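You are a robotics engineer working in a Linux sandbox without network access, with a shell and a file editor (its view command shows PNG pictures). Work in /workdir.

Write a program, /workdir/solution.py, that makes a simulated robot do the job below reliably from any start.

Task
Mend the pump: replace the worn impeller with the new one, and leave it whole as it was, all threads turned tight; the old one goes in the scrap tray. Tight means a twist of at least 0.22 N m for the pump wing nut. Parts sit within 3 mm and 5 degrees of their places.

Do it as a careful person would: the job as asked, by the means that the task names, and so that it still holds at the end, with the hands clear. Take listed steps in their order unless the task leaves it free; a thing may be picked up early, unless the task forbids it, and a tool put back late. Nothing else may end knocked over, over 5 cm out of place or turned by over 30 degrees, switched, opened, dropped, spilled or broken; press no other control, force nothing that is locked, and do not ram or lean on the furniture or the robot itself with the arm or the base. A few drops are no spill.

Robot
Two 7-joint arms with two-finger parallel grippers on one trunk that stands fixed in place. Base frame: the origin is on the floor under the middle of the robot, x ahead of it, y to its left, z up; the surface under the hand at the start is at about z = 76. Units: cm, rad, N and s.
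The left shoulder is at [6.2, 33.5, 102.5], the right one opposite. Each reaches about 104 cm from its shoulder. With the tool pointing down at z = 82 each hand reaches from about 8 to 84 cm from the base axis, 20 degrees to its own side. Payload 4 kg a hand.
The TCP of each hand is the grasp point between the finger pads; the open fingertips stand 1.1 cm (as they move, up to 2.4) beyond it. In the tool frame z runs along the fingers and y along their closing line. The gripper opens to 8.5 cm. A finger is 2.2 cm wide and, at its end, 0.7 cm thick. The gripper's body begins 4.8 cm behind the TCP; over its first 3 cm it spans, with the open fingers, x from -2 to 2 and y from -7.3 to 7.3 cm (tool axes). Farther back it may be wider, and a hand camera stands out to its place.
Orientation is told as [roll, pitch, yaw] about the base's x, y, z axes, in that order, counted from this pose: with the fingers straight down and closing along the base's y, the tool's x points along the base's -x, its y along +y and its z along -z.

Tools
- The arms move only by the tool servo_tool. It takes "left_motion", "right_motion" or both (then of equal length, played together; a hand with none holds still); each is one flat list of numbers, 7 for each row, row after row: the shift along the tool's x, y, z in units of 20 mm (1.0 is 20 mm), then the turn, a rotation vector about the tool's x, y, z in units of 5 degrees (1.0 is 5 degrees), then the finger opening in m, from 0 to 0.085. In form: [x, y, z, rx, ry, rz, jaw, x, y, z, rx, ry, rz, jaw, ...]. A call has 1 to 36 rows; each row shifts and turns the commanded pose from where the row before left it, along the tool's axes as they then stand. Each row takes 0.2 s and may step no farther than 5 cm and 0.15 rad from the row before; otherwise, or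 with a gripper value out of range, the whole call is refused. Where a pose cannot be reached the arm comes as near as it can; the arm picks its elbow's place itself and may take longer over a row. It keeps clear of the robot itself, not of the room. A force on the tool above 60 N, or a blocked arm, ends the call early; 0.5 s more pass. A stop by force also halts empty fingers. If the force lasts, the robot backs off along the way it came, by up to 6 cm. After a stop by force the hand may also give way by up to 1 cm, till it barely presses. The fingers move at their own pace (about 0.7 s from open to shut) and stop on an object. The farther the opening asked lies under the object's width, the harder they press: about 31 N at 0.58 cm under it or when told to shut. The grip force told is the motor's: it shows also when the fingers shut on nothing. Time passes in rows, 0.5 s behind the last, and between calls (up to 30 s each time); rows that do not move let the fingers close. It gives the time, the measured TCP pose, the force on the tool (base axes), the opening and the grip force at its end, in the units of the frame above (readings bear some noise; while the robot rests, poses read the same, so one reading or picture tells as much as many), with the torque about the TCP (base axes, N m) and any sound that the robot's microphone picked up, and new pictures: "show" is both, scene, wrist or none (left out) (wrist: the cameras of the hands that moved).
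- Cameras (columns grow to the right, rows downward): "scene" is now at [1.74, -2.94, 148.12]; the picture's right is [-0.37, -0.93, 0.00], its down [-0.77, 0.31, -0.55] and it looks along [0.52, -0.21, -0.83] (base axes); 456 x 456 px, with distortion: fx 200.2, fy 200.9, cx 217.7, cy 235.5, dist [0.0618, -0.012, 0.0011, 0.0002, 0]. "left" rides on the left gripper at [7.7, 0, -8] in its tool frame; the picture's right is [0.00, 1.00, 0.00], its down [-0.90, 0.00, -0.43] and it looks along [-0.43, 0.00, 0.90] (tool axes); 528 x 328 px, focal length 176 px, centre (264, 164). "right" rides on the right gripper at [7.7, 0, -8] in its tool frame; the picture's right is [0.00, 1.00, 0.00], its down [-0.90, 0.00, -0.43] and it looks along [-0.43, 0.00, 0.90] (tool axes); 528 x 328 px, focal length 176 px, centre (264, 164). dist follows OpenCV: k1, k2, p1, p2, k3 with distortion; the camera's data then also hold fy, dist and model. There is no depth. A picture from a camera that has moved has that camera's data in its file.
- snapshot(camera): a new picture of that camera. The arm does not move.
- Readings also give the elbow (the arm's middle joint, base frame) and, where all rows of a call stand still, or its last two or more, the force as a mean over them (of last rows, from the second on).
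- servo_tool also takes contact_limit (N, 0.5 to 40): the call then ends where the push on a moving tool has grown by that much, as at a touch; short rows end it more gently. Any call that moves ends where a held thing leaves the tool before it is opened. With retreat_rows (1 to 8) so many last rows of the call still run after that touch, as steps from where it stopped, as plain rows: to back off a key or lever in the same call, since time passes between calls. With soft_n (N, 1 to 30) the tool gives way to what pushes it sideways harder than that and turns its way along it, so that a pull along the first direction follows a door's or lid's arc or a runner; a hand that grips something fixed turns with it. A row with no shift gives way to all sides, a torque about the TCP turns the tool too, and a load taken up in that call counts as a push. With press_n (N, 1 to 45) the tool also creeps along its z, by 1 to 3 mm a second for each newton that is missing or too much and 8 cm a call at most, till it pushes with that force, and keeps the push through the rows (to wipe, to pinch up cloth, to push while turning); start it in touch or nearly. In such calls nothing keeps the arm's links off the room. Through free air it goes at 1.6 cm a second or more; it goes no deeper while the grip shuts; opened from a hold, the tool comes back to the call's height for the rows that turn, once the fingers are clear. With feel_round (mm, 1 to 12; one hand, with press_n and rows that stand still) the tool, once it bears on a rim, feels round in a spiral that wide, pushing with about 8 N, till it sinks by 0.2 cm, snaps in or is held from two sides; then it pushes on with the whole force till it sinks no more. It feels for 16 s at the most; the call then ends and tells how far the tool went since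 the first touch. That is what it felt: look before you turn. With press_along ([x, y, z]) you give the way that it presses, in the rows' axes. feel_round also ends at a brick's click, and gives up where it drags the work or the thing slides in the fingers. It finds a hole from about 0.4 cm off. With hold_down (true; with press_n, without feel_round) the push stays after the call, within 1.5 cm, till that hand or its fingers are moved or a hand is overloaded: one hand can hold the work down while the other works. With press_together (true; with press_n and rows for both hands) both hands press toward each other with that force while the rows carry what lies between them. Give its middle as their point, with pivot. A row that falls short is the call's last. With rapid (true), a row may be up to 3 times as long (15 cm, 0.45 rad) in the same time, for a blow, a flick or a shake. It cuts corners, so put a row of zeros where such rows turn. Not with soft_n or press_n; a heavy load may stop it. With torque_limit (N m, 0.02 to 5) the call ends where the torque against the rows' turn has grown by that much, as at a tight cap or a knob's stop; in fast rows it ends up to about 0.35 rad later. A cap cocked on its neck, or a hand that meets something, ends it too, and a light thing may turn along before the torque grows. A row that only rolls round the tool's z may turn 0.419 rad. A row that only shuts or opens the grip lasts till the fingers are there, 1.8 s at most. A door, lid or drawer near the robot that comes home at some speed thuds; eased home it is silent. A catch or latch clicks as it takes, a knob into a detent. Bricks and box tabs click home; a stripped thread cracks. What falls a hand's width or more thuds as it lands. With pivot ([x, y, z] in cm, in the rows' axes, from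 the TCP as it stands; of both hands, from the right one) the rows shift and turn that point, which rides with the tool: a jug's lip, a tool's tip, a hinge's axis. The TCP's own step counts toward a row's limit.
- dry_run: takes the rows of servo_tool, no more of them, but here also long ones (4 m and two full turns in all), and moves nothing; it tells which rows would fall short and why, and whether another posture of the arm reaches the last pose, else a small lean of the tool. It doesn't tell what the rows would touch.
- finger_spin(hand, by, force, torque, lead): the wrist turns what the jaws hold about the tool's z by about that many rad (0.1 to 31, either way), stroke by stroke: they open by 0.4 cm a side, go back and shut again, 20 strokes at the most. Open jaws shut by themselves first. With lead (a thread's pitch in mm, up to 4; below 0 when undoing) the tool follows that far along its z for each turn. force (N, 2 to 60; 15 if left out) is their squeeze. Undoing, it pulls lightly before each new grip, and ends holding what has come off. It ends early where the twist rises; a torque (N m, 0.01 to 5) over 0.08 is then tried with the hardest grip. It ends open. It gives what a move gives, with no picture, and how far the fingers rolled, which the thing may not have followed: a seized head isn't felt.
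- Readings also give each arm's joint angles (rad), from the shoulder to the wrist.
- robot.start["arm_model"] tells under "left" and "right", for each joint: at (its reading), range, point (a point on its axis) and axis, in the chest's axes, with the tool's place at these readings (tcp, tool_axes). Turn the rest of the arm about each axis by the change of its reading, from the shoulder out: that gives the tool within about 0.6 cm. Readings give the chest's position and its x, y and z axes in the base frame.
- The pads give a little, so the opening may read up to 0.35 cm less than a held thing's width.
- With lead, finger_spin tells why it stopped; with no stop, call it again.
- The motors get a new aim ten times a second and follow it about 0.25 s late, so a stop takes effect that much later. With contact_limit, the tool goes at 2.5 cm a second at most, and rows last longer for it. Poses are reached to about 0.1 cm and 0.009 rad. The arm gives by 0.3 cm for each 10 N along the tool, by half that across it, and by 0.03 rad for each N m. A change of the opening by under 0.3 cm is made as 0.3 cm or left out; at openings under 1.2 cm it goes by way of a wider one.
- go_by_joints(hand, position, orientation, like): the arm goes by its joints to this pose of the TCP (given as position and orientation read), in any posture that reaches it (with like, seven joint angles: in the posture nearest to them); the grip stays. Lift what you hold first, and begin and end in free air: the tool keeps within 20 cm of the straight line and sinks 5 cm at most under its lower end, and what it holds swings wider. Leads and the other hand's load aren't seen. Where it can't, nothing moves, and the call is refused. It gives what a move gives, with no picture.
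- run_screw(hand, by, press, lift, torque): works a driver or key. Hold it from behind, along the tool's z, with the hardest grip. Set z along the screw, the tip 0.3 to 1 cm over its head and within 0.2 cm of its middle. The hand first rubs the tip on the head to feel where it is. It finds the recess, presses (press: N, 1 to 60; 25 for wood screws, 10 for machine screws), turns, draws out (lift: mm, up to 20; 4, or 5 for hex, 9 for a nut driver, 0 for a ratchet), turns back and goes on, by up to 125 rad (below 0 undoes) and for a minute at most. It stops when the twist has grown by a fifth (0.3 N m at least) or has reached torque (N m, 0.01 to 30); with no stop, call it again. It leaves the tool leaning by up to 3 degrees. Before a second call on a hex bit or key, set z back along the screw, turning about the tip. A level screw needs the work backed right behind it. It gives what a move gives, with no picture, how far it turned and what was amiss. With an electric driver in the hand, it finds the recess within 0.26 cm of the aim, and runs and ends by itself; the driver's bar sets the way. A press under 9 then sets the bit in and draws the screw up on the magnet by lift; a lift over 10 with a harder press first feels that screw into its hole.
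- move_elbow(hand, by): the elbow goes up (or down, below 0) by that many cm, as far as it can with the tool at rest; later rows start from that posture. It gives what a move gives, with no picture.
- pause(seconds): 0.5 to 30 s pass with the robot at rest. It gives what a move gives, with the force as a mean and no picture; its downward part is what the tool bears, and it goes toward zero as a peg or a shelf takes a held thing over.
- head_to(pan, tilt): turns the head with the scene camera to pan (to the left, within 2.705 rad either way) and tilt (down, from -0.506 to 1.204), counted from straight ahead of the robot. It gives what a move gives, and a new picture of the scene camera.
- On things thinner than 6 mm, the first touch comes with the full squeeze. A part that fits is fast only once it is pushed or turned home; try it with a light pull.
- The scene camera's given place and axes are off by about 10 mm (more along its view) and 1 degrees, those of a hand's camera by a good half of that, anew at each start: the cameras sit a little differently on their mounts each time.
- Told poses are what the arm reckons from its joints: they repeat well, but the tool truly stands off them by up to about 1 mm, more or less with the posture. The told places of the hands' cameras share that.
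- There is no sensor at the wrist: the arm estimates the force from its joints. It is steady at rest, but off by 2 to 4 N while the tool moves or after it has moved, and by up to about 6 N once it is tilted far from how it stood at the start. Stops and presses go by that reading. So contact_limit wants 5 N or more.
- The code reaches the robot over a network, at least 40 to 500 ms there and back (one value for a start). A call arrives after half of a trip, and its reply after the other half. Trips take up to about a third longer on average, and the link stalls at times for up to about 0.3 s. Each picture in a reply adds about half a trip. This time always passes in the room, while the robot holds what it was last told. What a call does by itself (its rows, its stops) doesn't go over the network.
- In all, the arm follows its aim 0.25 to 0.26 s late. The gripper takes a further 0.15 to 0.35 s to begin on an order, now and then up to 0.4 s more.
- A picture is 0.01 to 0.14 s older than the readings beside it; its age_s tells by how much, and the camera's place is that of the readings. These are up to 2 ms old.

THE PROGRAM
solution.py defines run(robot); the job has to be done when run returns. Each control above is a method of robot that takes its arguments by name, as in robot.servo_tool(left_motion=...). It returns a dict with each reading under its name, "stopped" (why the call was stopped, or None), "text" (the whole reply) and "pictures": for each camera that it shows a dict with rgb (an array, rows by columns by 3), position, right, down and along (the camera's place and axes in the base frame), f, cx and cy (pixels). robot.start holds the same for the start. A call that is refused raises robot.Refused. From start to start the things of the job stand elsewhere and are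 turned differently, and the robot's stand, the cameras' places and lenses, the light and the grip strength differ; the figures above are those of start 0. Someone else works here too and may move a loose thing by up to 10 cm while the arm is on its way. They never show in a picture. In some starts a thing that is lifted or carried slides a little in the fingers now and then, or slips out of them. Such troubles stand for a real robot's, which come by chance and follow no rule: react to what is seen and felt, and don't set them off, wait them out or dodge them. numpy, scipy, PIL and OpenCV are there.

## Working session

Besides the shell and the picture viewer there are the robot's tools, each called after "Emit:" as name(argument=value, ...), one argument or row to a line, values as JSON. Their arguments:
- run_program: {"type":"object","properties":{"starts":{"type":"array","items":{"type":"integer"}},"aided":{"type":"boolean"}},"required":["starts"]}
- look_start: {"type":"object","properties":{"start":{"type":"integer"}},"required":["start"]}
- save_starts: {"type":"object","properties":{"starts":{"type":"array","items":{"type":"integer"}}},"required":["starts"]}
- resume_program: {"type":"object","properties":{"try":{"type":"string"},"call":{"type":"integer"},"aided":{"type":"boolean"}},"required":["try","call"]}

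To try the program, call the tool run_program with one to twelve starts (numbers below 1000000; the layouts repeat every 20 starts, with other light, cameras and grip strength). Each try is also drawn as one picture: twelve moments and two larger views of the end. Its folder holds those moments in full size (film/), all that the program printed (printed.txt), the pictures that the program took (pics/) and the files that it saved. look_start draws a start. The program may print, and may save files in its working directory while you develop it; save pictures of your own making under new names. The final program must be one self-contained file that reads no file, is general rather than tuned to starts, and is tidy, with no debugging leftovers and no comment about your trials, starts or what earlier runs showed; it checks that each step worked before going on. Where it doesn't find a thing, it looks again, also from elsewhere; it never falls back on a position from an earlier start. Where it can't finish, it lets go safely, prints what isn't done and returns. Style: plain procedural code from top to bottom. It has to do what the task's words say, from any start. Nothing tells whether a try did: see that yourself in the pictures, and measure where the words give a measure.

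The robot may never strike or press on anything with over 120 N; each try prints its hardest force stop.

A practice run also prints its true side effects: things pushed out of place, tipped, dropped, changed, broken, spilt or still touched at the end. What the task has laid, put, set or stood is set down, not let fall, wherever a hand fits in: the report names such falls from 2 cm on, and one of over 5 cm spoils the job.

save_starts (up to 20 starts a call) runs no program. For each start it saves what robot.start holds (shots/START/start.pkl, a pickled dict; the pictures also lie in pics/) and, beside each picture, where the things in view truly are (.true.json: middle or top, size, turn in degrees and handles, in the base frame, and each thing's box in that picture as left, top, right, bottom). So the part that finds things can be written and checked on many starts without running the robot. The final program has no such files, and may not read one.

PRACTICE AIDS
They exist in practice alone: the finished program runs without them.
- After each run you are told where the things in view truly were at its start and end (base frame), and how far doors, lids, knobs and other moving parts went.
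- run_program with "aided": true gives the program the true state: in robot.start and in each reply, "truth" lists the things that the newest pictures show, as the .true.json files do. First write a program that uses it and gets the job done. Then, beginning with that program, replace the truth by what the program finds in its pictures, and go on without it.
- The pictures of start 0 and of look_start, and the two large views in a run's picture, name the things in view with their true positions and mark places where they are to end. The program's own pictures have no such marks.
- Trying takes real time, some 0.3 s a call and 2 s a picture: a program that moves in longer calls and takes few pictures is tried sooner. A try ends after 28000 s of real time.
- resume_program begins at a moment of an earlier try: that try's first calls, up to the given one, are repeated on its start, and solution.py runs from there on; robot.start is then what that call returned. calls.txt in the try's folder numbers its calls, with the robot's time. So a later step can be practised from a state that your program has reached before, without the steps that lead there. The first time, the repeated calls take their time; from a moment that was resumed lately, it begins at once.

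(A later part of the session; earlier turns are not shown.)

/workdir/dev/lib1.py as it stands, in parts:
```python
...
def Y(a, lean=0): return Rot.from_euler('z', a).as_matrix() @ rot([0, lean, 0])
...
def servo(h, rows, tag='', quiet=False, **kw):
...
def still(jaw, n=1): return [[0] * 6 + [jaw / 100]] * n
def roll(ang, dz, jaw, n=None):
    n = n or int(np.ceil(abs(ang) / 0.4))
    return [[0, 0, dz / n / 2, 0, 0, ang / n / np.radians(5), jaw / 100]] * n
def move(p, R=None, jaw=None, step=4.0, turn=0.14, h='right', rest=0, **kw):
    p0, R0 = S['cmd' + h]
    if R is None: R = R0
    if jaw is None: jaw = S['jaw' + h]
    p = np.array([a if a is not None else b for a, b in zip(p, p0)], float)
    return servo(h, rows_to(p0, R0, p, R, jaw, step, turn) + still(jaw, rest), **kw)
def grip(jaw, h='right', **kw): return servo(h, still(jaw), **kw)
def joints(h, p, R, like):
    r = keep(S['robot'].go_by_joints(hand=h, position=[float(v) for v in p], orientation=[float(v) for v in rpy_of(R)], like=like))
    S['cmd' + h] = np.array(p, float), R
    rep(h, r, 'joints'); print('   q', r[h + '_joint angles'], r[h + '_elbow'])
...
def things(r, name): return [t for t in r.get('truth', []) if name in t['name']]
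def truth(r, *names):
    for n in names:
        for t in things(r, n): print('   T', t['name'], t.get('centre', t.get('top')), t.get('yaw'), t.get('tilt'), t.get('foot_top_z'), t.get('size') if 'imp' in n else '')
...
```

Emit:
run_program(
  starts=[0,2,11,12,14,17],
  aided=true,
)

```text
start 0: the program ran to its end; ended at 23 s after 7 calls; force stops 0; side effects: none; picture: runs/006_start0/film.png
truly, at the start (base frame, cm): new impeller middle [39.8, -21.4, 77.4], turned -78.0 degrees; strainer cover middle [53.0, -17.5, 90.8], turned -90.0 degrees; pump wing nut middle [53.0, -10.7, 90.9], turned -90.0 degrees; pump wing nut middle [53.0, -24.3, 90.9], turned -90.0 degrees; scrap tray top [49.2, -40.5, 76.4], turned 88.0 degrees; plant label middle [74.2, 12.0, 122.8], turned -87.0 degrees; labels drawer middle [75.6, 9.2, 123.9], slid to 0.0 (shut 0.0, open 11.2); pump leaflet middle [73.9, 1.8, 89.3], turned -91.0 degrees; seed tin middle [73.3, 21.0, 123.4], turned -87.0 degrees; zinnia drawer middle [75.6, 9.2, 130.1], slid to 0.0 (shut 0.0, open 11.2); sunflower drawer middle [75.6, 19.7, 123.9], slid to 0.0 (shut 0.0, open 11.2); spare sump pump middle [54.3, -17.5, 83.4], turned -90.0 degrees; dill drawer middle [75.6, 9.2, 136.3], slid to -0.0 (shut 0.0, open 11.2); seed tin middle [73.3, 21.0, 135.8], turned -91.0 degrees; can press ram middle [78.8, -25.0, 121.1], slid to -0.0 (shut 0.0, open 13.0); basil drawer middle [75.6, 19.7, 136.3], slid to -0.0 (shut 0.0, open 11.2)
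truly, at the end (base frame, cm): new impeller middle [39.8, -21.4, 77.4], turned -78.0 degrees; strainer cover middle [53.0, -17.5, 90.8], turned -90.0 degrees; pump wing nut middle [53.0, -10.7, 90.9], turned -90.0 degrees; pump wing nut middle [53.0, -24.3, 90.9], turned -90.0 degrees; worn impeller middle [53.0, -17.5, 88.7], turned -90.0 degrees; scrap tray top [49.2, -40.5, 76.4], turned 88.0 degrees; spare sump pump middle [54.3, -17.5, 83.4], turned -90.0 degrees; pump leaflet middle [73.9, 1.8, 89.3], turned -91.0 degrees; scrap tray middle [49.2, -40.5, 77.1], turned 88.0 degrees; seed tin middle [73.3, 21.0, 123.4], turned -87.0 degrees; can press ram middle [78.8, -25.0, 121.1], slid to -0.0 (shut 0.0, open 13.0); seed tin middle [73.3, 31.5, 123.4], turned -91.0 degrees; plant label middle [74.2, 12.0, 122.8], turned -87.0 degrees; sunflower drawer middle [75.6, 19.7, 123.9], slid to 0.0 (shut 0.0, open 11.2); plant label middle [74.2, 9.0, 122.8], turned -92.0 degrees; seed tin middle [73.3, 21.0, 129.6], turned -88.0 degrees
truly, parts that move: labels drawer slides from 0 (shut) to 112 (open) mm: 0 at the start, 0 to 0 on the way, 0 at the end; zinnia drawer slides from 0 (shut) to 112 (open) mm: 0 at the start, 0 to 0 on the way, 0 at the end; sunflower drawer slides from 0 (shut) to 112 (open) mm: 0 at the start, 0 to 0 on the way, 0 at the end; dill drawer slides from 0 (shut) to 112 (open) mm: -0 at the start, -0 to -0 on the way, -0 at the end; can press ram slides from 0 (shut) to 130 (open) mm: -0 at the start, -0 to -0 on the way, -0 at the end; basil drawer slides from 0 (shut) to 112 (open) mm: -0 at the start, -0 to -0 on the way, -0 at the end
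->[ 42.  22. 108.] t=2.0 [41.94, 22.02, 108.06] [-0.002, -0.002, 0.0] F [0.4, 0.4, 1.0] Tz -0.01 w 8.51 g 0.1 
joints t=8.2 [46.01, -25.99, 111.94] [0.0, -0.002, -1.573] F [0.0, 0.1, 0.3] Tz -0.19 w 8.51 g 0.0 
   q [-0.171, 0.253, -0.466, 1.358, 0.115, 1.557, 1.286] [15.99, -35.29, 143.31]
over->[ 48. -26. 112.] t=11.1 [48.06, -26.04, 111.99] [-0.002, 0.002, -0.295] F [1.0, 0.7, 0.5] Tz -0.11 w 8.51 g 0.0 
[-0.295, 0.34, -0.686, 1.286, 0.213, 1.59, 2.489]
cal->[ 53.  -17.5 101. ] t=12.8 [53.04, -17.52, 100.96] [-0.005, 0.002, -0.299] F [0.9, 1.2, 0.2] Tz -0.18 w 8.51 g 0.1 
[-0.058, 0.557, -0.646, 1.335, 0.333, 1.361, 2.258] [27.88, -34.89, 138.4]
cal->[ 53.  -17.5  97. ] t=15.8 [52.96, -17.51, 97.03] [-0.002, 0.002, -1.572] F [0.1, 1.5, 0.6] Tz -0.32 w 8.51 g 0.1 
[0.108, 0.527, -0.335, 1.433, 0.176, 1.211, 1.107] [26.89, -31.29, 138.9]
cal->[ 53.  -17.5  97. ] t=19.1 [53.06, -17.48, 97.01] [-0.002, 0.005, 3.137] F [-0.9, 0.9, -0.2] Tz -0.26 w 8.51 g 0.1 
[0.337, 0.499, 0.035, 1.445, -0.017, 1.194, -0.305] [25.2, -26.8, 139.41]
cal->[ 53.  -17.5  97. ] t=22.6 [53.0, -17.53, 97.05] [-0.002, -0.001, 1.572] F [0.6, 0.8, -0.7] Tz -0.16 w 8.51 g 0.1 
[0.565, 0.513, 0.398, 1.454, -0.206, 1.215, -1.71] [23.89, -22.29, 139.0]

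start 2: the program ran to its end; ended at 28 s after 7 calls; force stops 0; side effects: none; picture: runs/006_start2/film.png
truly, at the start (base frame, cm): new impeller middle [38.8, -35.6, 77.4], turned 56.0 degrees; strainer cover middle [53.0, -27.5, 90.8], turned -90.0 degrees; pump wing nut middle [53.0, -20.7, 90.9], turned -90.0 degrees; pump wing nut middle [53.0, -34.3, 90.9], turned -90.0 degrees; scrap tray top [54.2, -48.6, 76.4], turned -93.0 degrees; labels drawer middle [75.6, -0.8, 123.9], slid to 0.0 (shut 0.0, open 11.2); seed tin middle [73.3, 11.0, 123.4], turned -87.0 degrees; sunflower drawer middle [75.6, 9.7, 123.9], slid to 0.0 (shut 0.0, open 11.2); seed tin middle [73.3, 0.5, 129.6], turned -90.0 degrees; pump leaflet middle [73.8, -4.8, 89.3], turned -91.0 degrees; zinnia drawer middle [75.6, -0.8, 130.1], slid to 0.0 (shut 0.0, open 11.2); aster drawer middle [75.6, 9.7, 130.1], slid to -0.0 (shut 0.0, open 11.2); dill drawer middle [75.6, -0.8, 136.3], slid to -0.0 (shut 0.0, open 11.2); spare sump pump middle [54.3, -27.5, 83.4], turned -90.0 degrees; scrap tray middle [54.2, -48.6, 77.1], turned -93.0 degrees; can press ram middle [78.8, -35.0, 121.1], slid to -0.0 (shut 0.0, open 13.0)
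truly, at the end (base frame, cm): new impeller middle [38.8, -35.6, 77.4], turned 56.0 degrees; strainer cover middle [53.0, -27.5, 90.8], turned -90.0 degrees; pump wing nut middle [53.0, -20.7, 90.9], turned -90.0 degrees; pump wing nut middle [53.0, -34.3, 90.9], turned -90.0 degrees; worn impeller middle [53.0, -27.5, 88.7], turned -90.0 degrees; scrap tray top [54.2, -48.6, 76.4], turned -93.0 degrees; spare sump pump middle [54.3, -27.5, 83.4], turned -90.0 degrees; scrap tray middle [54.2, -48.6, 77.1], turned -93.0 degrees; pump leaflet middle [73.8, -4.8, 89.3], turned -91.0 degrees; can press ram middle [78.8, -35.0, 121.1], slid to -0.0 (shut 0.0, open 13.0); seed tin middle [73.3, 11.0, 123.4], turned -87.0 degrees; oily rag middle [58.0, 33.9, 76.7], its own corners [[45.7, 45.1, 76.5], [45.9, 24.3, 76.3], [69.6, 22.0, 76.3], [70.2, 45.7, 76.5]], 85% lying open; sunflower drawer middle [75.6, 9.7, 123.9], slid to 0.0 (shut 0.0, open 11.2); plant label middle [74.2, 2.0, 122.8], turned -87.0 degrees; plant label middle [74.2, -1.0, 122.8], turned -92.0 degrees; aster drawer middle [75.6, 9.7, 130.1], slid to -0.0 (shut 0.0, open 11.2)
truly, parts that move: labels drawer slides from 0 (shut) to 112 (open) mm: 0 at the start, 0 to 0 on the way, 0 at the end; sunflower drawer slides from 0 (shut) to 112 (open) mm: 0 at the start, 0 to 0 on the way, 0 at the end; zinnia drawer slides from 0 (shut) to 112 (open) mm: 0 at the start, 0 to 0 on the way, 0 at the end; aster drawer slides from 0 (shut) to 112 (open) mm: -0 at the start, -0 to -0 on the way, -0 at the end; dill drawer slides from 0 (shut) to 112 (open) mm: -0 at the start, -0 to -0 on the way, -0 at the end; can press ram slides from 0 (shut) to 130 (open) mm: -0 at the start, -0 to -0 on the way, -0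 at the end
->[ 42.  22. 108.] t=2.1 [41.9, 22.02, 107.98] [-0.004, -0.003, 0.0] F [1.6, -0.2, -1.1] Tz -0.25 w 8.53 g 0.1 
joints t=14.0 [46.04, -25.99, 112.03] [0.0, -0.005, -1.574] F [1.9, -1.0, -1.6] Tz 0.01 w 8.53 g 0.0 
   q [-0.154, 0.251, -0.443, 1.356, 0.112, 1.559, 1.288] [16.0, -35.2, 143.29]
over->[ 48. -26. 112.] t=16.7 [48.0, -26.01, 111.96] [0.004, 0.0, -0.295] F [1.5, 0.9, -1.5] Tz 0.08 w 8.53 g 0.0 
[-0.312, 0.342, -0.71, 1.292, 0.218, 1.585, 2.482]
cal->[ 53.  -27.5 101. ] t=18.4 [52.98, -27.47, 101.01] [0.002, 0.002, -0.299] F [1.5, 1.2, -1.2] Tz 0.02 w 8.53 g 0.1 
[-0.297, 0.504, -0.661, 1.421, 0.309, 1.321, 2.463] [24.89, -39.49, 139.49]
cal->[ 53.  -27.5  97. ] t=21.2 [53.01, -27.52, 97.05] [0.002, 0.003, -1.576] F [1.3, -0.4, -1.1] Tz 0.15 w 8.53 g 0.0 
[-0.115, 0.48, -0.347, 1.513, 0.168, 1.176, 1.307] [25.01, -35.79, 139.89]
cal->[ 53.  -27.5  97. ] t=24.5 [52.97, -27.44, 96.99] [0.0, 0.0, 3.14] F [0.7, 1.2, -1.6] Tz -0.03 w 8.53 g 0.1 
[0.126, 0.452, 0.016, 1.525, -0.009, 1.164, -0.108] [24.28, -31.2, 140.3]
cal->[ 53.  -27.5  97. ] t=27.7 [53.01, -27.48, 96.98] [-0.002, -0.002, 1.569] F [1.2, -0.2, -0.5] Tz 0.03 w 8.53 g 0.1 
[0.361, 0.463, 0.375, 1.536, -0.178, 1.176, -1.525] [23.9, -26.8, 140.01]

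start 11: the program ran to its end; ended at 26 s after 7 calls; force stops 0; side effects: none; picture: runs/006_start11/film.png
truly, at the start (base frame, cm): new impeller middle [39.6, -21.7, 77.4], turned -60.0 degrees; strainer cover middle [53.0, -17.5, 90.8], turned -90.0 degrees; pump wing nut middle [53.0, -10.7, 90.9], turned -90.0 degrees; pump wing nut middle [53.0, -24.3, 90.9], turned -90.0 degrees; scrap tray top [73.3, -27.8, 76.4], turned -90.0 degrees; spare sump pump middle [54.3, -17.5, 83.4], turned -90.0 degrees; labels drawer middle [75.6, 9.2, 123.9], slid to 0.0 (shut 0.0, open 11.2); pump leaflet middle [73.6, 6.5, 89.3], turned -90.0 degrees; zinnia drawer middle [75.6, 9.2, 130.1], slid to 0.0 (shut 0.0, open 11.2); sunflower drawer middle [75.6, 19.7, 123.9], slid to 0.0 (shut 0.0, open 11.2); can press ram middle [78.8, -25.0, 121.1], slid to -0.0 (shut 0.0, open 13.0); seed tin middle [73.3, 10.6, 135.8], turned -87.0 degrees; seed tin middle [73.3, 21.1, 129.6], turned -88.0 degrees; dill drawer middle [75.6, 9.2, 136.3], slid to -0.0 (shut 0.0, open 11.2); aster drawer middle [75.6, 19.7, 130.1], slid to -0.0 (shut 0.0, open 11.2); seed tin middle [73.3, 21.1, 135.8], turned -91.0 degrees
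truly, at the end (base frame, cm): new impeller middle [39.6, -21.7, 77.4], turned -60.0 degrees; strainer cover middle [53.0, -17.5, 90.8], turned -90.0 degrees; pump wing nut middle [53.0, -10.7, 90.9], turned -90.0 degrees; pump wing nut middle [53.0, -24.3, 90.9], turned -90.0 degrees; worn impeller middle [53.0, -17.5, 88.7], turned -90.0 degrees; scrap tray top [73.3, -27.8, 76.4], turned -90.0 degrees; spare sump pump middle [54.3, -17.5, 83.4], turned -90.0 degrees; scrap tray middle [73.3, -27.8, 77.1], turned -90.0 degrees; pump leaflet middle [73.6, 6.5, 89.3], turned -90.0 degrees; seed tin middle [73.3, 21.1, 123.4], turned -87.0 degrees; can press ram middle [78.8, -25.0, 121.1], slid to -0.0 (shut 0.0, open 13.0); seed tin middle [73.3, 31.6, 123.4], turned -91.0 degrees; plant label middle [74.2, 12.0, 122.8], turned -87.0 degrees; sunflower drawer middle [75.6, 19.7, 123.9], slid to 0.0 (shut 0.0, open 11.2); plant label middle [74.2, 9.0, 122.8], turned -92.0 degrees; marigold drawer middle [75.6, 30.3, 123.9], slid to 0.0 (shut 0.0, open 11.2)
truly, parts that move: labels drawer slides from 0 (shut) to 112 (open) mm: 0 at the start, 0 to 0 on the way, 0 at the end; zinnia drawer slides from 0 (shut) to 112 (open) mm: 0 at the start, 0 to 0 on the way, 0 at the end; sunflower drawer slides from 0 (shut) to 112 (open) mm: 0 at the start, 0 to 0 on the way, 0 at the end; can press ram slides from 0 (shut) to 130 (open) mm: -0 at the start, -0 to -0 on the way, -0 at the end; dill drawer slides from 0 (shut) to 112 (open) mm: -0 at the start, -0 to -0 on the way, -0 at the end; aster drawer slides from 0 (shut) to 112 (open) mm: -0 at the start, -0 to -0 on the way, -0 at the end; marigold drawer slides from 0 (shut) to 112 (open) mm: 0 at the start, 0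 to 0 on the way, 0 at the end; onion drawer slides from 0 (shut) to 112 (open) mm: -0 at the start, -0 to -0 on the way, -0 at the end
->[ 42.  22. 108.] t=2.1 [41.9, 22.11, 107.95] [-0.002, -0.002, 0.0] F [1.7, -0.9, 2.4] Tz 0.06 w 8.52 g 0.0 
joints t=13.6 [45.99, -25.98, 112.04] [0.0, -0.002, -1.571] F [1.1, -0.5, -0.1] Tz -0.2 w 8.52 g 0.0 
   q [-0.155, 0.25, -0.443, 1.358, 0.106, 1.559, 1.295] [15.91, -35.19, 143.29]
over->[ 48. -26. 112.] t=16.1 [48.05, -26.0, 112.04] [0.005, 0.0, -0.299] F [1.0, -1.1, -0.5] Tz -0.07 w 8.52 g 0.0 
[-0.312, 0.342, -0.707, 1.288, 0.215, 1.587, 2.482]
cal->[ 53.  -17.5 101. ] t=17.7 [52.98, -17.48, 100.97] [0.004, 0.0, -0.302] F [0.4, -0.5, 0.4] Tz 0.07 w 8.52 g 0.0 
[-0.072, 0.557, -0.663, 1.344, 0.337, 1.354, 2.25] [27.79, -35.2, 138.4]
cal->[ 53.  -17.5  97. ] t=20.3 [52.97, -17.5, 96.98] [-0.002, 0.0, -1.571] F [2.1, -1.3, -0.1] Tz 0.0 w 8.52 g 0.2 
[0.099, 0.531, -0.349, 1.433, 0.185, 1.213, 1.101] [27.0, -31.49, 138.9]
cal->[ 53.  -17.5  97. ] t=23.3 [53.02, -17.47, 96.98] [0.0, -0.002, -3.14] F [2.0, -1.2, 0.3] Tz 0.05 w 8.52 g 0.0 
[0.328, 0.503, 0.021, 1.44, -0.01, 1.201, -0.305] [25.38, -27.0, 139.4]
cal->[ 53.  -17.5  97. ] t=26.3 [53.01, -17.51, 96.98] [-0.002, 0.0, 1.571] F [0.2, -0.5, 0.6] Tz -0.07 w 8.52 g 0.1 
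[0.559, 0.511, 0.387, 1.454, -0.199, 1.213, -1.717] [24.0, -22.51, 139.02]

start 12: the program ran to its end; ended at 22 s after 7 calls; force stops 0; side effects: none; picture: runs/006_start12/film.png
truly, at the start (base frame, cm): new impeller middle [48.3, -39.0, 77.4], turned -74.0 degrees; strainer cover middle [53.0, -17.5, 90.8], turned -90.0 degrees; pump wing nut middle [53.0, -10.7, 90.9], turned -90.0 degrees; pump wing nut middle [53.0, -24.3, 90.9], turned -90.0 degrees; scrap tray top [63.7, -37.0, 76.4], turned 77.0 degrees; plant label middle [74.2, 9.0, 122.8], turned -92.0 degrees; labels drawer middle [75.6, 9.2, 123.9], slid to 0.0 (shut 0.0, open 11.2); spare sump pump middle [54.3, -17.5, 83.4], turned -90.0 degrees; pump leaflet middle [73.6, 6.5, 89.3], turned -90.0 degrees; seed tin middle [73.3, 10.6, 135.8], turned -87.0 degrees; can press ram middle [78.8, -25.0, 121.1], slid to -0.0 (shut 0.0, open 13.0); seed tin middle [73.3, 21.1, 129.6], turned -88.0 degrees; dill drawer middle [75.6, 9.2, 136.3], slid to -0.0 (shut 0.0, open 11.2); aster drawer middle [75.6, 19.7, 130.1], slid to -0.0 (shut 0.0, open 11.2); seed tin middle [73.3, 21.1, 135.8], turned -91.0 degrees; seed tin middle [73.3, 31.6, 123.4], turned -91.0 degrees
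truly, at the end (base frame, cm): new impeller middle [48.3, -39.0, 77.4], turned -74.0 degrees; strainer cover middle [53.0, -17.5, 90.8], turned -90.0 degrees; pump wing nut middle [53.0, -10.7, 90.9], turned -90.0 degrees; pump wing nut middle [53.0, -24.3, 90.9], turned -90.0 degrees; worn impeller middle [53.0, -17.5, 88.7], turned -90.0 degrees; scrap tray top [63.7, -37.0, 76.4], turned 77.0 degrees; spare sump pump middle [54.3, -17.5, 83.4], turned -90.0 degrees; scrap tray middle [63.7, -37.0, 77.1], turned 77.0 degrees; pump leaflet middle [73.6, 6.5, 89.3], turned -90.0 degrees; seed tin middle [73.3, 21.1, 123.4], turned -87.0 degrees; seed tin middle [73.3, 31.6, 123.4], turned -91.0 degrees; can press ram middle [78.8, -25.0, 121.1], slid to -0.0 (shut 0.0, open 13.0); plant label middle [74.2, 12.0, 122.8], turned -87.0 degrees; sunflower drawer middle [75.6, 19.7, 123.9], slid to 0.0 (shut 0.0, open 11.2); plant label middle [74.2, 9.0, 122.8], turned -92.0 degrees; seed tin middle [73.3, 21.1, 129.6], turned -88.0 degrees
truly, parts that move: labels drawer slides from 0 (shut) to 112 (open) mm: 0 at the start, 0 to 0 on the way, 0 at the end; can press ram slides from 0 (shut) to 130 (open) mm: -0 at the start, -0 to -0 on the way, -0 at the end; dill drawer slides from 0 (shut) to 112 (open) mm: -0 at the start, -0 to -0 on the way, -0 at the end; aster drawer slides from 0 (shut) to 112 (open) mm: -0 at the start, -0 to -0 on the way, -0 at the end; marigold drawer slides from 0 (shut) to 112 (open) mm: 0 at the start, 0 to 0 on the way, 0 at the end; onion drawer slides from 0 (shut) to 112 (open) mm: -0 at the start, -0 to -0 on the way, -0 at the end; sunflower drawer slides from 0 (shut) to 112 (open) mm: 0 at the start, 0 to 0 on the way, 0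 at the end
->[ 42.  22. 108.] t=2.0 [41.95, 21.98, 108.01] [-0.004, -0.004, -0.002] F [-0.1, 1.8, 2.2] Tz 0.04 w 8.5 g 0.1 
joints t=8.2 [46.03, -25.98, 112.03] [0.002, -0.004, -1.567] F [-0.6, -1.4, -0.8] Tz 0.04 w 8.5 g 0.1 
   q [-0.171, 0.253, -0.466, 1.356, 0.117, 1.559, 1.29] [16.0, -35.31, 143.3]
over->[ 48. -26. 112.] t=10.8 [48.02, -26.05, 112.02] [0.0, 0.0, -0.297] F [-0.2, -1.7, -0.1] Tz -0.14 w 8.5 g 0.0 
[-0.298, 0.339, -0.688, 1.286, 0.211, 1.588, 2.487]
cal->[ 53.  -17.5 101. ] t=13.0 [53.02, -17.5, 101.07] [0.0, 0.0, -0.298] F [1.8, -1.2, 0.3] Tz 0.14 w 8.5 g 0.0 
[-0.063, 0.553, -0.649, 1.339, 0.332, 1.358, 2.258] [27.69, -35.0, 138.52]
cal->[ 53.  -17.5  97. ] t=15.6 [53.07, -17.47, 97.04] [-0.004, -0.002, -1.572] F [0.0, -3.1, 0.4] Tz 0.11 w 8.5 g 0.0 
[0.112, 0.532, -0.335, 1.424, 0.18, 1.22, 1.103] [27.1, -31.19, 138.79]
cal->[ 53.  -17.5  97. ] t=19.4 [53.04, -17.51, 96.99] [-0.002, -0.003, 3.14] F [1.4, -0.3, -0.1] Tz 0.03 w 8.5 g 0.1 
[0.333, 0.503, 0.031, 1.44, -0.019, 1.203, -0.302] [25.29, -26.9, 139.29]
cal->[ 53.  -17.5  97. ] t=22.4 [52.98, -17.52, 96.94] [-0.002, -0.002, 1.569] F [1.4, -1.6, -0.3] Tz 0.14 w 8.5 g 0.0 
[0.565, 0.513, 0.4, 1.457, -0.206, 1.211, -1.712] [23.9, -22.28, 139.01]

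start 14: the program ran to its end; ended at 28 s after 7 calls; force stops 0; side effects: none; picture: runs/006_start14/film.png
truly, at the start (base frame, cm): new impeller middle [45.4, -37.3, 77.4], turned 45.0 degrees; strainer cover middle [53.0, -22.5, 90.8], turned -90.0 degrees; pump wing nut middle [53.0, -15.7, 90.9], turned -90.0 degrees; pump wing nut middle [53.0, -29.3, 90.9], turned -90.0 degrees; scrap tray top [60.4, -45.3, 76.4], turned -83.0 degrees; spare sump pump middle [54.3, -22.5, 83.4], turned -90.0 degrees; labels drawer middle [75.6, 4.3, 123.9], slid to 0.0 (shut 0.0, open 11.2); pump leaflet middle [73.0, 0.1, 89.3], turned -90.0 degrees; can press ram middle [78.8, -30.0, 121.1], slid to -0.0 (shut 0.0, open 13.0); dill drawer middle [75.6, 4.3, 136.3], slid to -0.0 (shut 0.0, open 11.2)
truly, at the end (base frame, cm): new impeller middle [45.4, -37.3, 77.4], turned 45.0 degrees; strainer cover middle [53.0, -22.5, 90.8], turned -90.0 degrees; pump wing nut middle [53.0, -15.7, 90.9], turned -90.0 degrees; pump wing nut middle [53.0, -29.3, 90.9], turned -90.0 degrees; worn impeller middle [53.0, -22.5, 88.7], turned -90.0 degrees; scrap tray top [60.4, -45.3, 76.4], turned -83.0 degrees; spare sump pump middle [54.3, -22.5, 83.4], turned -90.0 degrees; scrap tray middle [60.4, -45.3, 77.1], turned -83.0 degrees; pump leaflet middle [73.0, 0.1, 89.3], turned -90.0 degrees; can press ram middle [78.8, -30.0, 121.1], slid to -0.0 (shut 0.0, open 13.0); plant label middle [74.2, 7.0, 122.8], turned -87.0 degrees; oily rag middle [58.0, 38.9, 76.7], its own corners [[45.7, 50.1, 76.5], [45.9, 29.3, 76.3], [69.6, 27.0, 76.3], [70.2, 50.7, 76.5]], 85% lying open; plant label middle [74.2, 4.0, 122.8], turned -92.0 degrees; labels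 drawer middle [75.6, 4.3, 123.9], slid to 0.0 (shut 0.0, open 11.2); seed tin middle [73.3, 5.6, 129.6], turned -90.0 degrees; zinnia drawer middle [75.6, 4.3, 130.1], slid to 0.0 (shut 0.0, open 11.2)
truly, parts that move: labels drawer slides from 0 (shut) to 112 (open) mm: 0 at the start, 0 to 0 on the way, 0 at the end; can press ram slides from 0 (shut) to 130 (open) mm: -0 at the start, -0 to -0 on the way, -0 at the end; dill drawer slides from 0 (shut) to 112 (open) mm: -0 at the start, -0 to -0 on the way, -0 at the end; zinnia drawer slides from 0 (shut) to 112 (open) mm: 0 at the start, 0 to 0 on the way, 0 at the end
->[ 42.  22. 108.] t=2.9 [42.03, 22.0, 108.02] [-0.002, -0.001, 0.0] F [-0.1, 0.4, -2.5] Tz 0.06 w 8.51 g 0.0 
joints t=15.2 [45.98, -25.99, 111.99] [-0.002, -0.004, -1.574] F [-2.7, -1.5, -0.8] Tz 0.11 w 8.51 g 0.0 
   q [-0.19, 0.258, -0.494, 1.354, 0.124, 1.562, 1.276] [16.1, -35.61, 143.2]
over->[ 48. -26. 112.] t=17.8 [48.03, -26.09, 112.04] [0.002, -0.002, -0.298] F [-1.9, -0.6, 1.9] Tz -0.04 w 8.51 g 0.1 
[-0.319, 0.342, -0.719, 1.29, 0.223, 1.587, 2.478]
cal->[ 53.  -22.5 101. ] t=19.2 [53.0, -22.42, 100.97] [0.0, 0.0, -0.3] F [-2.4, 0.0, 0.2] Tz 0.11 w 8.51 g 0.1 
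[-0.187, 0.527, -0.674, 1.391, 0.33, 1.335, 2.346] [26.38, -37.5, 139.0]
cal->[ 53.  -22.5  97. ] t=21.8 [53.05, -22.49, 96.98] [-0.004, -0.002, -1.573] F [-1.8, 0.2, 0.2] Tz 0.22 w 8.51 g 0.1 
[-0.009, 0.504, -0.356, 1.477, 0.183, 1.197, 1.194] [26.2, -33.78, 139.4]
cal->[ 53.  -22.5  97. ] t=24.8 [53.0, -22.49, 97.01] [-0.002, 0.0, -3.14] F [-3.0, -0.1, -0.4] Tz 0.14 w 8.51 g 0.0 
[0.222, 0.471, 0.009, 1.492, -0.005, 1.178, -0.209] [24.71, -29.3, 139.99]
cal->[ 53.  -22.5  97. ] t=27.8 [53.01, -22.54, 96.94] [-0.004, 0.0, 1.57] F [-1.4, 0.4, -0.7] Tz 0.2 w 8.51 g 0.1 
[0.459, 0.48, 0.372, 1.508, -0.182, 1.185, -1.627] [23.8, -24.82, 139.7]

start 17: the program ran to its end; ended at 26 s after 7 calls; force stops 0; side effects: none; picture: runs/006_start17/film.png
truly, at the start (base frame, cm): new impeller middle [39.7, -41.7, 77.4], turned -166.0 degrees; strainer cover middle [53.0, -22.5, 90.8], turned -90.0 degrees; pump wing nut middle [53.0, -15.7, 90.9], turned -90.0 degrees; pump wing nut middle [53.0, -29.3, 90.9], turned -90.0 degrees; scrap tray top [54.1, -41.0, 76.4], turned -72.0 degrees; plant label middle [74.2, 4.0, 122.8], turned -92.0 degrees; plant label middle [74.2, 7.0, 122.8], turned -87.0 degrees; labels drawer middle [75.6, 4.2, 123.9], slid to 0.0 (shut 0.0, open 11.2); pump leaflet middle [74.1, -0.8, 89.3], turned -90.0 degrees; zinnia drawer middle [75.6, 4.2, 130.1], slid to 0.0 (shut 0.0, open 11.2); spare sump pump middle [54.3, -22.5, 83.4], turned -90.0 degrees; dill drawer middle [75.6, 4.2, 136.3], slid to -0.0 (shut 0.0, open 11.2); scrap tray middle [54.1, -41.0, 77.1], turned -72.0 degrees; can press ram middle [78.8, -30.0, 121.1], slid to -0.0 (shut 0.0, open 13.0)
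truly, at the end (base frame, cm): new impeller middle [39.7, -41.7, 77.4], turned -166.0 degrees; strainer cover middle [53.0, -22.5, 90.8], turned -90.0 degrees; pump wing nut middle [53.0, -15.7, 90.9], turned -90.0 degrees; pump wing nut middle [53.0, -29.3, 90.9], turned -90.0 degrees; worn impeller middle [53.0, -22.5, 88.7], turned -90.0 degrees; scrap tray top [54.1, -41.0, 76.4], turned -72.0 degrees; spare sump pump middle [54.3, -22.5, 83.4], turned -90.0 degrees; scrap tray middle [54.1, -41.0, 77.1], turned -72.0 degrees; pump leaflet middle [74.1, -0.8, 89.3], turned -90.0 degrees; seed tin middle [73.3, 16.0, 123.4], turned -87.0 degrees; can press ram middle [78.8, -30.0, 121.1], slid to -0.0 (shut 0.0, open 13.0); sunflower drawer middle [75.6, 14.7, 123.9], slid to 0.0 (shut 0.0, open 11.2); plant label middle [74.2, 7.0, 122.8], turned -87.0 degrees; oily rag middle [58.0, 38.9, 76.7], its own corners [[45.7, 50.1, 76.5], [45.9, 29.3, 76.3], [69.6, 27.0, 76.3], [70.2, 50.7, 76.5]], 85% lying open; plant label middle [74.2, 4.0, 122.8], turned -92.0 degrees; aster drawer middle [75.6, 14.7, 130.1], slid to -0.0 (shut 0.0, open 11.2)
truly, parts that move: labels drawer slides from 0 (shut) to 112 (open) mm: 0 at the start, 0 to 0 on the way, 0 at the end; zinnia drawer slides from 0 (shut) to 112 (open) mm: 0 at the start, 0 to 0 on the way, 0 at the end; dill drawer slides from 0 (shut) to 112 (open) mm: -0 at the start, -0 to -0 on the way, -0 at the end; can press ram slides from 0 (shut) to 130 (open) mm: -0 at the start, -0 to -0 on the way, -0 at the end; sunflower drawer slides from 0 (shut) to 112 (open) mm: 0 at the start, 0 to 0 on the way, 0 at the end; aster drawer slides from 0 (shut) to 112 (open) mm: -0 at the start, -0 to -0 on the way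, -0 at the end
->[ 42.  22. 108.] t=2.1 [41.97, 22.03, 107.96] [-0.002, 0.0, 0.0] F [2.2, -1.5, -0.2] Tz -0.09 w 8.51 g 0.0 
joints t=13.5 [46.0, -25.97, 111.95] [-0.004, 0.0, -1.574] F [-0.8, -1.8, 1.5] Tz -0.01 w 8.51 g 0.0 
   q [-0.168, 0.255, -0.461, 1.354, 0.112, 1.56, 1.286] [16.1, -35.3, 143.31]
over->[ 48. -26. 112.] t=16.1 [48.03, -25.98, 112.04] [0.0, 0.0, -0.301] F [-0.8, 1.1, 0.2] Tz -0.04 w 8.51 g 0.2 
[-0.293, 0.339, -0.684, 1.286, 0.213, 1.59, 2.484]
cal->[ 53.  -22.5 101. ] t=17.5 [53.03, -22.45, 101.04] [-0.002, 0.002, -0.302] F [-0.2, -0.3, 1.2] Tz 0.02 w 8.51 g 0.0 
[-0.169, 0.524, -0.642, 1.386, 0.314, 1.339, 2.358] [26.29, -37.11, 139.12]
cal->[ 53.  -22.5  97. ] t=20.1 [53.03, -22.54, 96.94] [0.002, 0.003, -1.576] F [-1.4, 0.1, 0.7] Tz -0.01 w 8.51 g 0.0 
[0.002, 0.497, -0.333, 1.485, 0.164, 1.185, 1.208] [25.89, -33.51, 139.6]
cal->[ 53.  -22.5  97. ] t=23.2 [53.0, -22.54, 96.95] [-0.004, 0.0, -3.14] F [-0.6, 0.1, 1.4] Tz 0.0 w 8.51 g 0.1 
[0.236, 0.471, 0.031, 1.494, -0.019, 1.178, -0.197] [24.7, -29.1, 140.0]
cal->[ 53.  -22.5  97. ] t=26.2 [53.04, -22.47, 97.01] [0.002, 0.0, 1.569] F [-0.5, -0.5, 1.2] Tz 0.1 w 8.51 g 0.1 
[0.473, 0.485, 0.396, 1.499, -0.195, 1.197, -1.62] [23.9, -24.5, 139.6]
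```

```bash
cd /workdir; for R in $(ls -d runs/* | tail -6); do echo $R; head -7 $R/printed.txt | tail -6 | cut -c1-160; done; tail -8 $R/printed.txt; ls $R
```

```text
runs/006_start0
joints t=8.2 [46.01, -25.99, 111.94] [0.0, -0.002, -1.573] F [0.0, 0.1, 0.3] Tz -0.19 w 8.51 g 0.0 
   q [-0.171, 0.253, -0.466, 1.358, 0.115, 1.557, 1.286] [15.99, -35.29, 143.31]
over->[ 48. -26. 112.] t=11.1 [48.06, -26.04, 111.99] [-0.002, 0.002, -0.295] F [1.0, 0.7, 0.5] Tz -0.11 w 8.51 g 0.0 
[-0.295, 0.34, -0.686, 1.286, 0.213, 1.59, 2.489]
cal->[ 53.  -17.5 101. ] t=12.8 [53.04, -17.52, 100.96] [-0.005, 0.002, -0.299] F [0.9, 1.2, 0.2] Tz -0.18 w 8.51 g 0.1 
[-0.058, 0.557, -0.646, 1.335, 0.333, 1.361, 2.258] [27.88, -34.89, 138.4]
runs/006_start11
joints t=13.6 [45.99, -25.98, 112.04] [0.0, -0.002, -1.571] F [1.1, -0.5, -0.1] Tz -0.2 w 8.52 g 0.0 
   q [-0.155, 0.25, -0.443, 1.358, 0.106, 1.559, 1.295] [15.91, -35.19, 143.29]
over->[ 48. -26. 112.] t=16.1 [48.05, -26.0, 112.04] [0.005, 0.0, -0.299] F [1.0, -1.1, -0.5] Tz -0.07 w 8.52 g 0.0 
[-0.312, 0.342, -0.707, 1.288, 0.215, 1.587, 2.482]
cal->[ 53.  -17.5 101. ] t=17.7 [52.98, -17.48, 100.97] [0.004, 0.0, -0.302] F [0.4, -0.5, 0.4] Tz 0.07 w 8.52 g 0.0 
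[-0.072, 0.557, -0.663, 1.344, 0.337, 1.354, 2.25] [27.79, -35.2, 138.4]
runs/006_start12
joints t=8.2 [46.03, -25.98, 112.03] [0.002, -0.004, -1.567] F [-0.6, -1.4, -0.8] Tz 0.04 w 8.5 g 0.1 
   q [-0.171, 0.253, -0.466, 1.356, 0.117, 1.559, 1.29] [16.0, -35.31, 143.3]
over->[ 48. -26. 112.] t=10.8 [48.02, -26.05, 112.02] [0.0, 0.0, -0.297] F [-0.2, -1.7, -0.1] Tz -0.14 w 8.5 g 0.0 
[-0.298, 0.339, -0.688, 1.286, 0.211, 1.588, 2.487]
cal->[ 53.  -17.5 101. ] t=13.0 [53.02, -17.5, 101.07] [0.0, 0.0, -0.298] F [1.8, -1.2, 0.3] Tz 0.14 w 8.5 g 0.0 
[-0.063, 0.553, -0.649, 1.339, 0.332, 1.358, 2.258] [27.69, -35.0, 138.52]
runs/006_start14
joints t=15.2 [45.98, -25.99, 111.99] [-0.002, -0.004, -1.574] F [-2.7, -1.5, -0.8] Tz 0.11 w 8.51 g 0.0 
   q [-0.19, 0.258, -0.494, 1.354, 0.124, 1.562, 1.276] [16.1, -35.61, 143.2]
over->[ 48. -26. 112.] t=17.8 [48.03, -26.09, 112.04] [0.002, -0.002, -0.298] F [-1.9, -0.6, 1.9] Tz -0.04 w 8.51 g 0.1 
[-0.319, 0.342, -0.719, 1.29, 0.223, 1.587, 2.478]
cal->[ 53.  -22.5 101. ] t=19.2 [53.0, -22.42, 100.97] [0.0, 0.0, -0.3] F [-2.4, 0.0, 0.2] Tz 0.11 w 8.51 g 0.1 
[-0.187, 0.527, -0.674, 1.391, 0.33, 1.335, 2.346] [26.38, -37.5, 139.0]
runs/006_start17
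joints t=13.5 [46.0, -25.97, 111.95] [-0.004, 0.0, -1.574] F [-0.8, -1.8, 1.5] Tz -0.01 w 8.51 g 0.0 
   q [-0.168, 0.255, -0.461, 1.354, 0.112, 1.56, 1.286] [16.1, -35.3, 143.31]
over->[ 48. -26. 112.] t=16.1 [48.03, -25.98, 112.04] [0.0, 0.0, -0.301] F [-0.8, 1.1, 0.2] Tz -0.04 w 8.51 g 0.2 
[-0.293, 0.339, -0.684, 1.286, 0.213, 1.59, 2.484]
cal->[ 53.  -22.5 101. ] t=17.5 [53.03, -22.45, 101.04] [-0.002, 0.002, -0.302] F [-0.2, -0.3, 1.2] Tz 0.02 w 8.51 g 0.0 
[-0.169, 0.524, -0.642, 1.386, 0.314, 1.339, 2.358] [26.29, -37.11, 139.12]
runs/006_start2
joints t=14.0 [46.04, -25.99, 112.03] [0.0, -0.005, -1.574] F [1.9, -1.0, -1.6] Tz 0.01 w 8.53 g 0.0 
   q [-0.154, 0.251, -0.443, 1.356, 0.112, 1.559, 1.288] [16.0, -35.2, 143.29]
over->[ 48. -26. 112.] t=16.7 [48.0, -26.01, 111.96] [0.004, 0.0, -0.295] F [1.5, 0.9, -1.5] Tz 0.08 w 8.53 g 0.0 
[-0.312, 0.342, -0.71, 1.292, 0.218, 1.585, 2.482]
cal->[ 53.  -27.5 101. ] t=18.4 [52.98, -27.47, 101.01] [0.002, 0.002, -0.299] F [1.5, 1.2, -1.2] Tz 0.02 w 8.53 g 0.1 
[-0.297, 0.504, -0.661, 1.421, 0.309, 1.321, 2.463] [24.89, -39.49, 139.49]
cal->[ 53.  -27.5 101. ] t=18.4 [52.98, -27.47, 101.01] [0.002, 0.002, -0.299] F [1.5, 1.2, -1.2] Tz 0.02 w 8.53 g 0.1 
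[-0.297, 0.504, -0.661, 1.421, 0.309, 1.321, 2.463] [24.89, -39.49, 139.49]
cal->[ 53.  -27.5  97. ] t=21.2 [53.01, -27.52, 97.05] [0.002, 0.003, -1.576] F [1.3, -0.4, -1.1] Tz 0.15 w 8.53 g 0.0 
[-0.115, 0.48, -0.347, 1.513, 0.168, 1.176, 1.307] [25.01, -35.79, 139.89]
cal->[ 53.  -27.5  97. ] t=24.5 [52.97, -27.44, 96.99] [0.0, 0.0, 3.14] F [0.7, 1.2, -1.6] Tz -0.03 w 8.53 g 0.1 
[0.126, 0.452, 0.016, 1.525, -0.009, 1.164, -0.108] [24.28, -31.2, 140.3]
cal->[ 53.  -27.5  97. ] t=27.7 [53.01, -27.48, 96.98] [-0.002, -0.002, 1.569] F [1.2, -0.2, -0.5] Tz 0.03 w 8.53 g 0.1 
[0.361, 0.463, 0.375, 1.536, -0.178, 1.176, -1.525] [23.9, -26.8, 140.01]
calls.txt
film
film.png
pics
printed.txt
shots.pkl
solution.py
```

```bash
cd /workdir; cat > dev/e6.py <<'E'
PI = np.pi
def unscrew(c):
    move([c[0], c[1], 97], jaw=4.4, quiet=True)
    move([c[0], c[1], 97], Y(-PI), quiet=True)
    move([c[0], c[1], 92.7], step=2, rest=1, quiet=True)
    ang = PI / 2
    for k in range(16):
        r = servo('right', still(2.5) + roll(-ang, -0.1 * ang / 2 / PI, 2.5) + still(2.5), quiet=True)
        if k >= 11:
            z0, f0 = r['right_position'][2], r['right_force'][2]
            r = servo('right', [[0, 0, -0.125, 0, 0, 0, .025]] + still(2.5, 2), quiet=True)
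            print(k, 'pull dz %.2f dF %.1f' % (r['right_position'][2] - z0, r['right_force'][2] - f0), r['right_position'], r['right_width'])
            if r['right_position'][2] - z0 > 0.15 and r['right_force'][2] - f0 > -3: break
            servo('right', [[0, 0, 0.125, 0, 0, 0, .025]], quiet=True)
        ang = PI
        servo('right', still(4.4) + roll(PI, 0, 4.4), quiet=True)
    r = move([None, None, 96.5], step=1, show='wrist', tag='nut off'); truth(r, 'nut')
def park(x, y, zc, jaw, name, yaw):
    move([None, None, 97], quiet=True)
    move([x, y, 97], Y(yaw), quiet=True)
    move([x, y, zc + 1.0], show='wrist', quiet=True, tag='park ' + name)
    r = move([x, y, zc - 0.6], step=0.2, contact_limit=5, tag='down')
    r = grip(jaw, show='wrist', tag='parked ' + name, quiet=True); truth(r, name)
    move([x, y, zc + 4], show='wrist', quiet=True, tag='parked+4 ' + name)
    move([x, y, 97], show='wrist', quiet=True, tag='parked97 ' + name)
def job(robot):
    c = np.array(things(robot.start, 'cover')[0]['centre'])
    move([42, 30, 108], Y(0), h='left', quiet=True)
    joints('right', [46, -26, 112], Y(-np.pi / 2), [-0.1, 0.4, -0.4, 1.2, 0.15, 1.55, 1.2])
    unscrew(c + [0, 6.8, 0]); park(58, c[1] + 17, 78.7, 4.6, 'nut', -PI / 2)
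    unscrew(c - [0, 6.8, 0]); park(53, c[1] + 17, 78.7, 4.6, 'nut', -PI / 2)
    move([c[0], c[1], 97], jaw=6.5, quiet=True)
    move([c[0], c[1], 97], Y(-PI), show='wrist', tag='cover', quiet=True)
    move([c[0], c[1], 92.6], show='wrist', tag='cover', quiet=True)
    grip(4.0, show='wrist', tag='cover held')
    r = move([None, None, 93.1], step=0.2, rest=2, show='wrist', tag='cover lift'); truth(r, 'cover')
    r = move([None, None, 97], step=1, rest=2, show='wrist', tag='cover up'); truth(r, 'cover')
    park(43, c[1] + 25, 78.6, 6.5, 'cover', -PI)
    move([c[0], c[1], 97], jaw=4, show='wrist', tag='open', quiet=True)
    r = move([c[0] - 7.7, c[1], 94], show='wrist', tag='open'); truth(r, 'worn', 'sump')
    r = move([c[0], c[1], 94], show='wrist', tag='open')
E
cat dev/lib1.py dev/e6.py > solution.py
```

```text
(no output)
```

Emit:
run_program(
  starts=[0],
  aided=true,
)

```text
start 0: the program ran to its end; ended at 322 s after 108 calls; force stops 0; side effects: none; picture: runs/007_start0/film.png
truly, at the start (base frame, cm): new impeller middle [39.8, -21.4, 77.4], turned -78.0 degrees; strainer cover middle [53.0, -17.5, 90.8], turned -90.0 degrees; pump wing nut middle [53.0, -10.7, 90.9], turned -90.0 degrees; pump wing nut middle [53.0, -24.3, 90.9], turned -90.0 degrees; scrap tray top [49.2, -40.5, 76.4], turned 88.0 degrees; plant label middle [74.2, 12.0, 122.8], turned -87.0 degrees; labels drawer middle [75.6, 9.2, 123.9], slid to 0.0 (shut 0.0, open 11.2); pump leaflet middle [73.9, 1.8, 89.3], turned -91.0 degrees; seed tin middle [73.3, 21.0, 123.4], turned -87.0 degrees; zinnia drawer middle [75.6, 9.2, 130.1], slid to 0.0 (shut 0.0, open 11.2); sunflower drawer middle [75.6, 19.7, 123.9], slid to 0.0 (shut 0.0, open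 11.2); spare sump pump middle [54.3, -17.5, 83.4], turned -90.0 degrees; dill drawer middle [75.6, 9.2, 136.3], slid to -0.0 (shut 0.0, open 11.2); seed tin middle [73.3, 21.0, 135.8], turned -91.0 degrees; can press ram middle [78.8, -25.0, 121.1], slid to -0.0 (shut 0.0, open 13.0); basil drawer middle [75.6, 19.7, 136.3], slid to -0.0 (shut 0.0, open 11.2)
truly, at the end (base frame, cm): new impeller middle [39.8, -21.4, 77.4], turned -78.0 degrees; strainer cover middle [43.1, 7.5, 77.3], turned -90.0 degrees; pump wing nut middle [58.2, -0.5, 76.9], turned 10.0 degrees; pump wing nut middle [53.1, -0.4, 76.9], turned -169.0 degrees; worn impeller middle [53.1, -17.6, 88.7], turned -90.0 degrees; scrap tray top [49.2, -40.5, 76.4], turned 88.0 degrees; spare sump pump middle [54.3, -17.6, 83.4], turned -90.0 degrees; scrap tray middle [49.2, -40.5, 77.1], turned 88.0 degrees; pump leaflet middle [73.9, 1.8, 89.3], turned -91.0 degrees; seed tin middle [73.3, 31.5, 123.4], turned -91.0 degrees; seed tin middle [73.3, 21.0, 123.4], turned -87.0 degrees; marigold drawer middle [75.6, 30.2, 123.9], slid to 0.0 (shut 0.0, open 11.2); oily rag middle [58.0, 43.9, 76.7], its own corners [[45.7, 55.1, 76.5], [45.9, 34.3, 76.3], [69.6, 32.0, 76.3], [70.2, 55.7, 76.5]], 85% lying open; can press ram middle [78.8, -25.0, 121.1], slid to -0.0 (shut 0.0, open 13.0); sunflower drawer middle [75.6, 19.7, 123.9], slid to 0.0 (shut 0.0, open 11.2); seed tin middle [73.3, 21.0, 129.6], turned -88.0 degrees
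truly, parts that move: labels drawer slides from 0 (shut) to 112 (open) mm: 0 at the start, 0 to 0 on the way, 0 at the end; zinnia drawer slides from 0 (shut) to 112 (open) mm: 0 at the start, 0 to 0 on the way, 0 at the end; sunflower drawer slides from 0 (shut) to 112 (open) mm: 0 at the start, 0 to 0 on the way, 0 at the end; dill drawer slides from 0 (shut) to 112 (open) mm: -0 at the start, -0 to -0 on the way, -0 at the end; can press ram slides from 0 (shut) to 130 (open) mm: -0 at the start, -0 to -0 on the way, -0 at the end; basil drawer slides from 0 (shut) to 112 (open) mm: -0 at the start, -0 to -0 on the way, -0 at the end; marigold drawer slides from 0 (shut) to 112 (open) mm: 0 at the start, 0 to 0 on the way, 0 at the end
mp wing nut [53.0, -24.3, 90.9] -90.0 0 [90.0, 91.8] 
11 pull dz 0.00 dF -3.4 [53.02, -24.37, 93.59] 3.47
12 pull dz 0.05 dF -2.7 [53.09, -24.37, 93.86] 3.47
13 pull dz 0.10 dF -2.5 [53.04, -24.27, 93.99] 3.47
14 pull dz 0.13 dF -3.4 [53.1, -24.42, 94.04] 3.47
15 pull dz 0.27 dF -0.9 [53.1, -24.3, 94.17] 3.47
nut off->[ 53.  -24.3  96.5] t=278.9 [53.03, -24.31, 96.97] [-0.003, 0.0, -1.569] F [0.6, 1.7, 0.1] Tz -0.11 w 3.47 g 25.2 
   T pump wing nut [58.1, -0.5, 76.9] 9.0 0 [76.0, 77.8] 
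   T pump wing nut [53.0, -24.2, 94.6] -169.0 0 [93.7, 95.5] 
down->[53.  -0.5 78.1] t=286.5 [53.04, -0.47, 79.28] [0.0, -0.002, -1.569] F [1.2, 0.1, 2.0] Tz -0.07 w 3.47 g 24.8 STOP stopped in row 7 (right hand): the force on the tool changed by as much as was asked; the commanded pose now lies on the row's line, as far along as the tool got
    | stopped in row 7 (right hand): the force on the tool changed by as much as was asked; the commanded pose now lies on the row's line, as far along as the tool got
   T pump wing nut [58.2, -0.5, 76.9] 10.0 0 [76.0, 77.8] 
   T pump wing nut [53.1, -0.4, 76.9] -169.0 0 [76.0, 77.8] 
cover held->[ 53.  -17.5  92.6] t=299.2 [53.0, -17.59, 92.52] [-0.004, 0.0, 3.14] F [1.7, -0.3, 0.9] Tz -0.15 w 5.45 g 31.1 
cover lift->[ 53.  -17.5  93.1] t=301.2 [52.95, -17.61, 92.99] [-0.002, 0.0, 3.14] F [2.2, 0.4, -0.1] Tz -0.18 w 5.45 g 30.9 
   T strainer cover [53.0, -17.6, 91.3] -90.0 0 [90.0, 92.6] 
cover up->[ 53.  -17.5  97. ] t=303.4 [52.99, -17.58, 96.95] [-0.004, 0.0, 3.14] F [1.8, -0.1, -0.1] Tz -0.15 w 5.45 g 30.8 
   T strainer cover [53.0, -17.6, 95.2] -90.0 0 [93.9, 96.5] 
down->[43.   7.5 78. ] t=310.9 [43.0, 7.48, 79.05] [-0.002, 0.0, 3.14] F [1.4, 0.7, 0.1] Tz -0.07 w 5.45 g 30.8 STOP stopped in row 6 (right hand): the force on the tool changed by as much as was asked; the commanded pose now lies on the row's line, as far along as the tool got
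    | stopped in row 6 (right hand): the force on the tool changed by as much as was asked; the commanded pose now lies on the row's line, as far along as the tool got
   T strainer cover [43.1, 7.5, 77.3] -90.0 0 [76.0, 78.6] 
open->[ 45.3 -17.5  94. ] t=319.9 [45.27, -17.59, 93.94] [-0.002, 0.003, 3.14] F [2.2, 1.5, 0.0] Tz -0.17 w 3.96 g 0.0 
   T worn impeller [53.1, -17.6, 88.7] -90.0 0 [87.3, 90.1] 
   T spare sump pump [54.3, -17.6, 83.4] -90.0 0 [76.0, 90.8] 
open->[ 53.  -17.5  94. ] t=322.0 [52.97, -17.51, 93.99] [-0.003, -0.002, 3.14] F [-0.1, 1.5, -0.6] Tz -0.05 w 3.96 g 0.0
```

```bash
cd /workdir; R=$(ls -d runs/* | tail -1); echo $R; tail -1 $R/calls.txt; ls $R/pics/*.png | xargs -n1 basename | tr '\n' ' '
```

```text
runs/007_start0
108 322.0 s servo_tool
000_left.png 000_right.png 000_scene.png 049_right.png 052_right.png 055_right.png 056_right.png 057_right.png 114_right.png 117_right.png 119_right.png 120_right.png 121_right.png 124_right.png 125_right.png 126_right.png 127_right.png 128_right.png 132_right.png 134_right.png 135_right.png 136_right.png 137_right.png 138_right.png 139_right.png 
```

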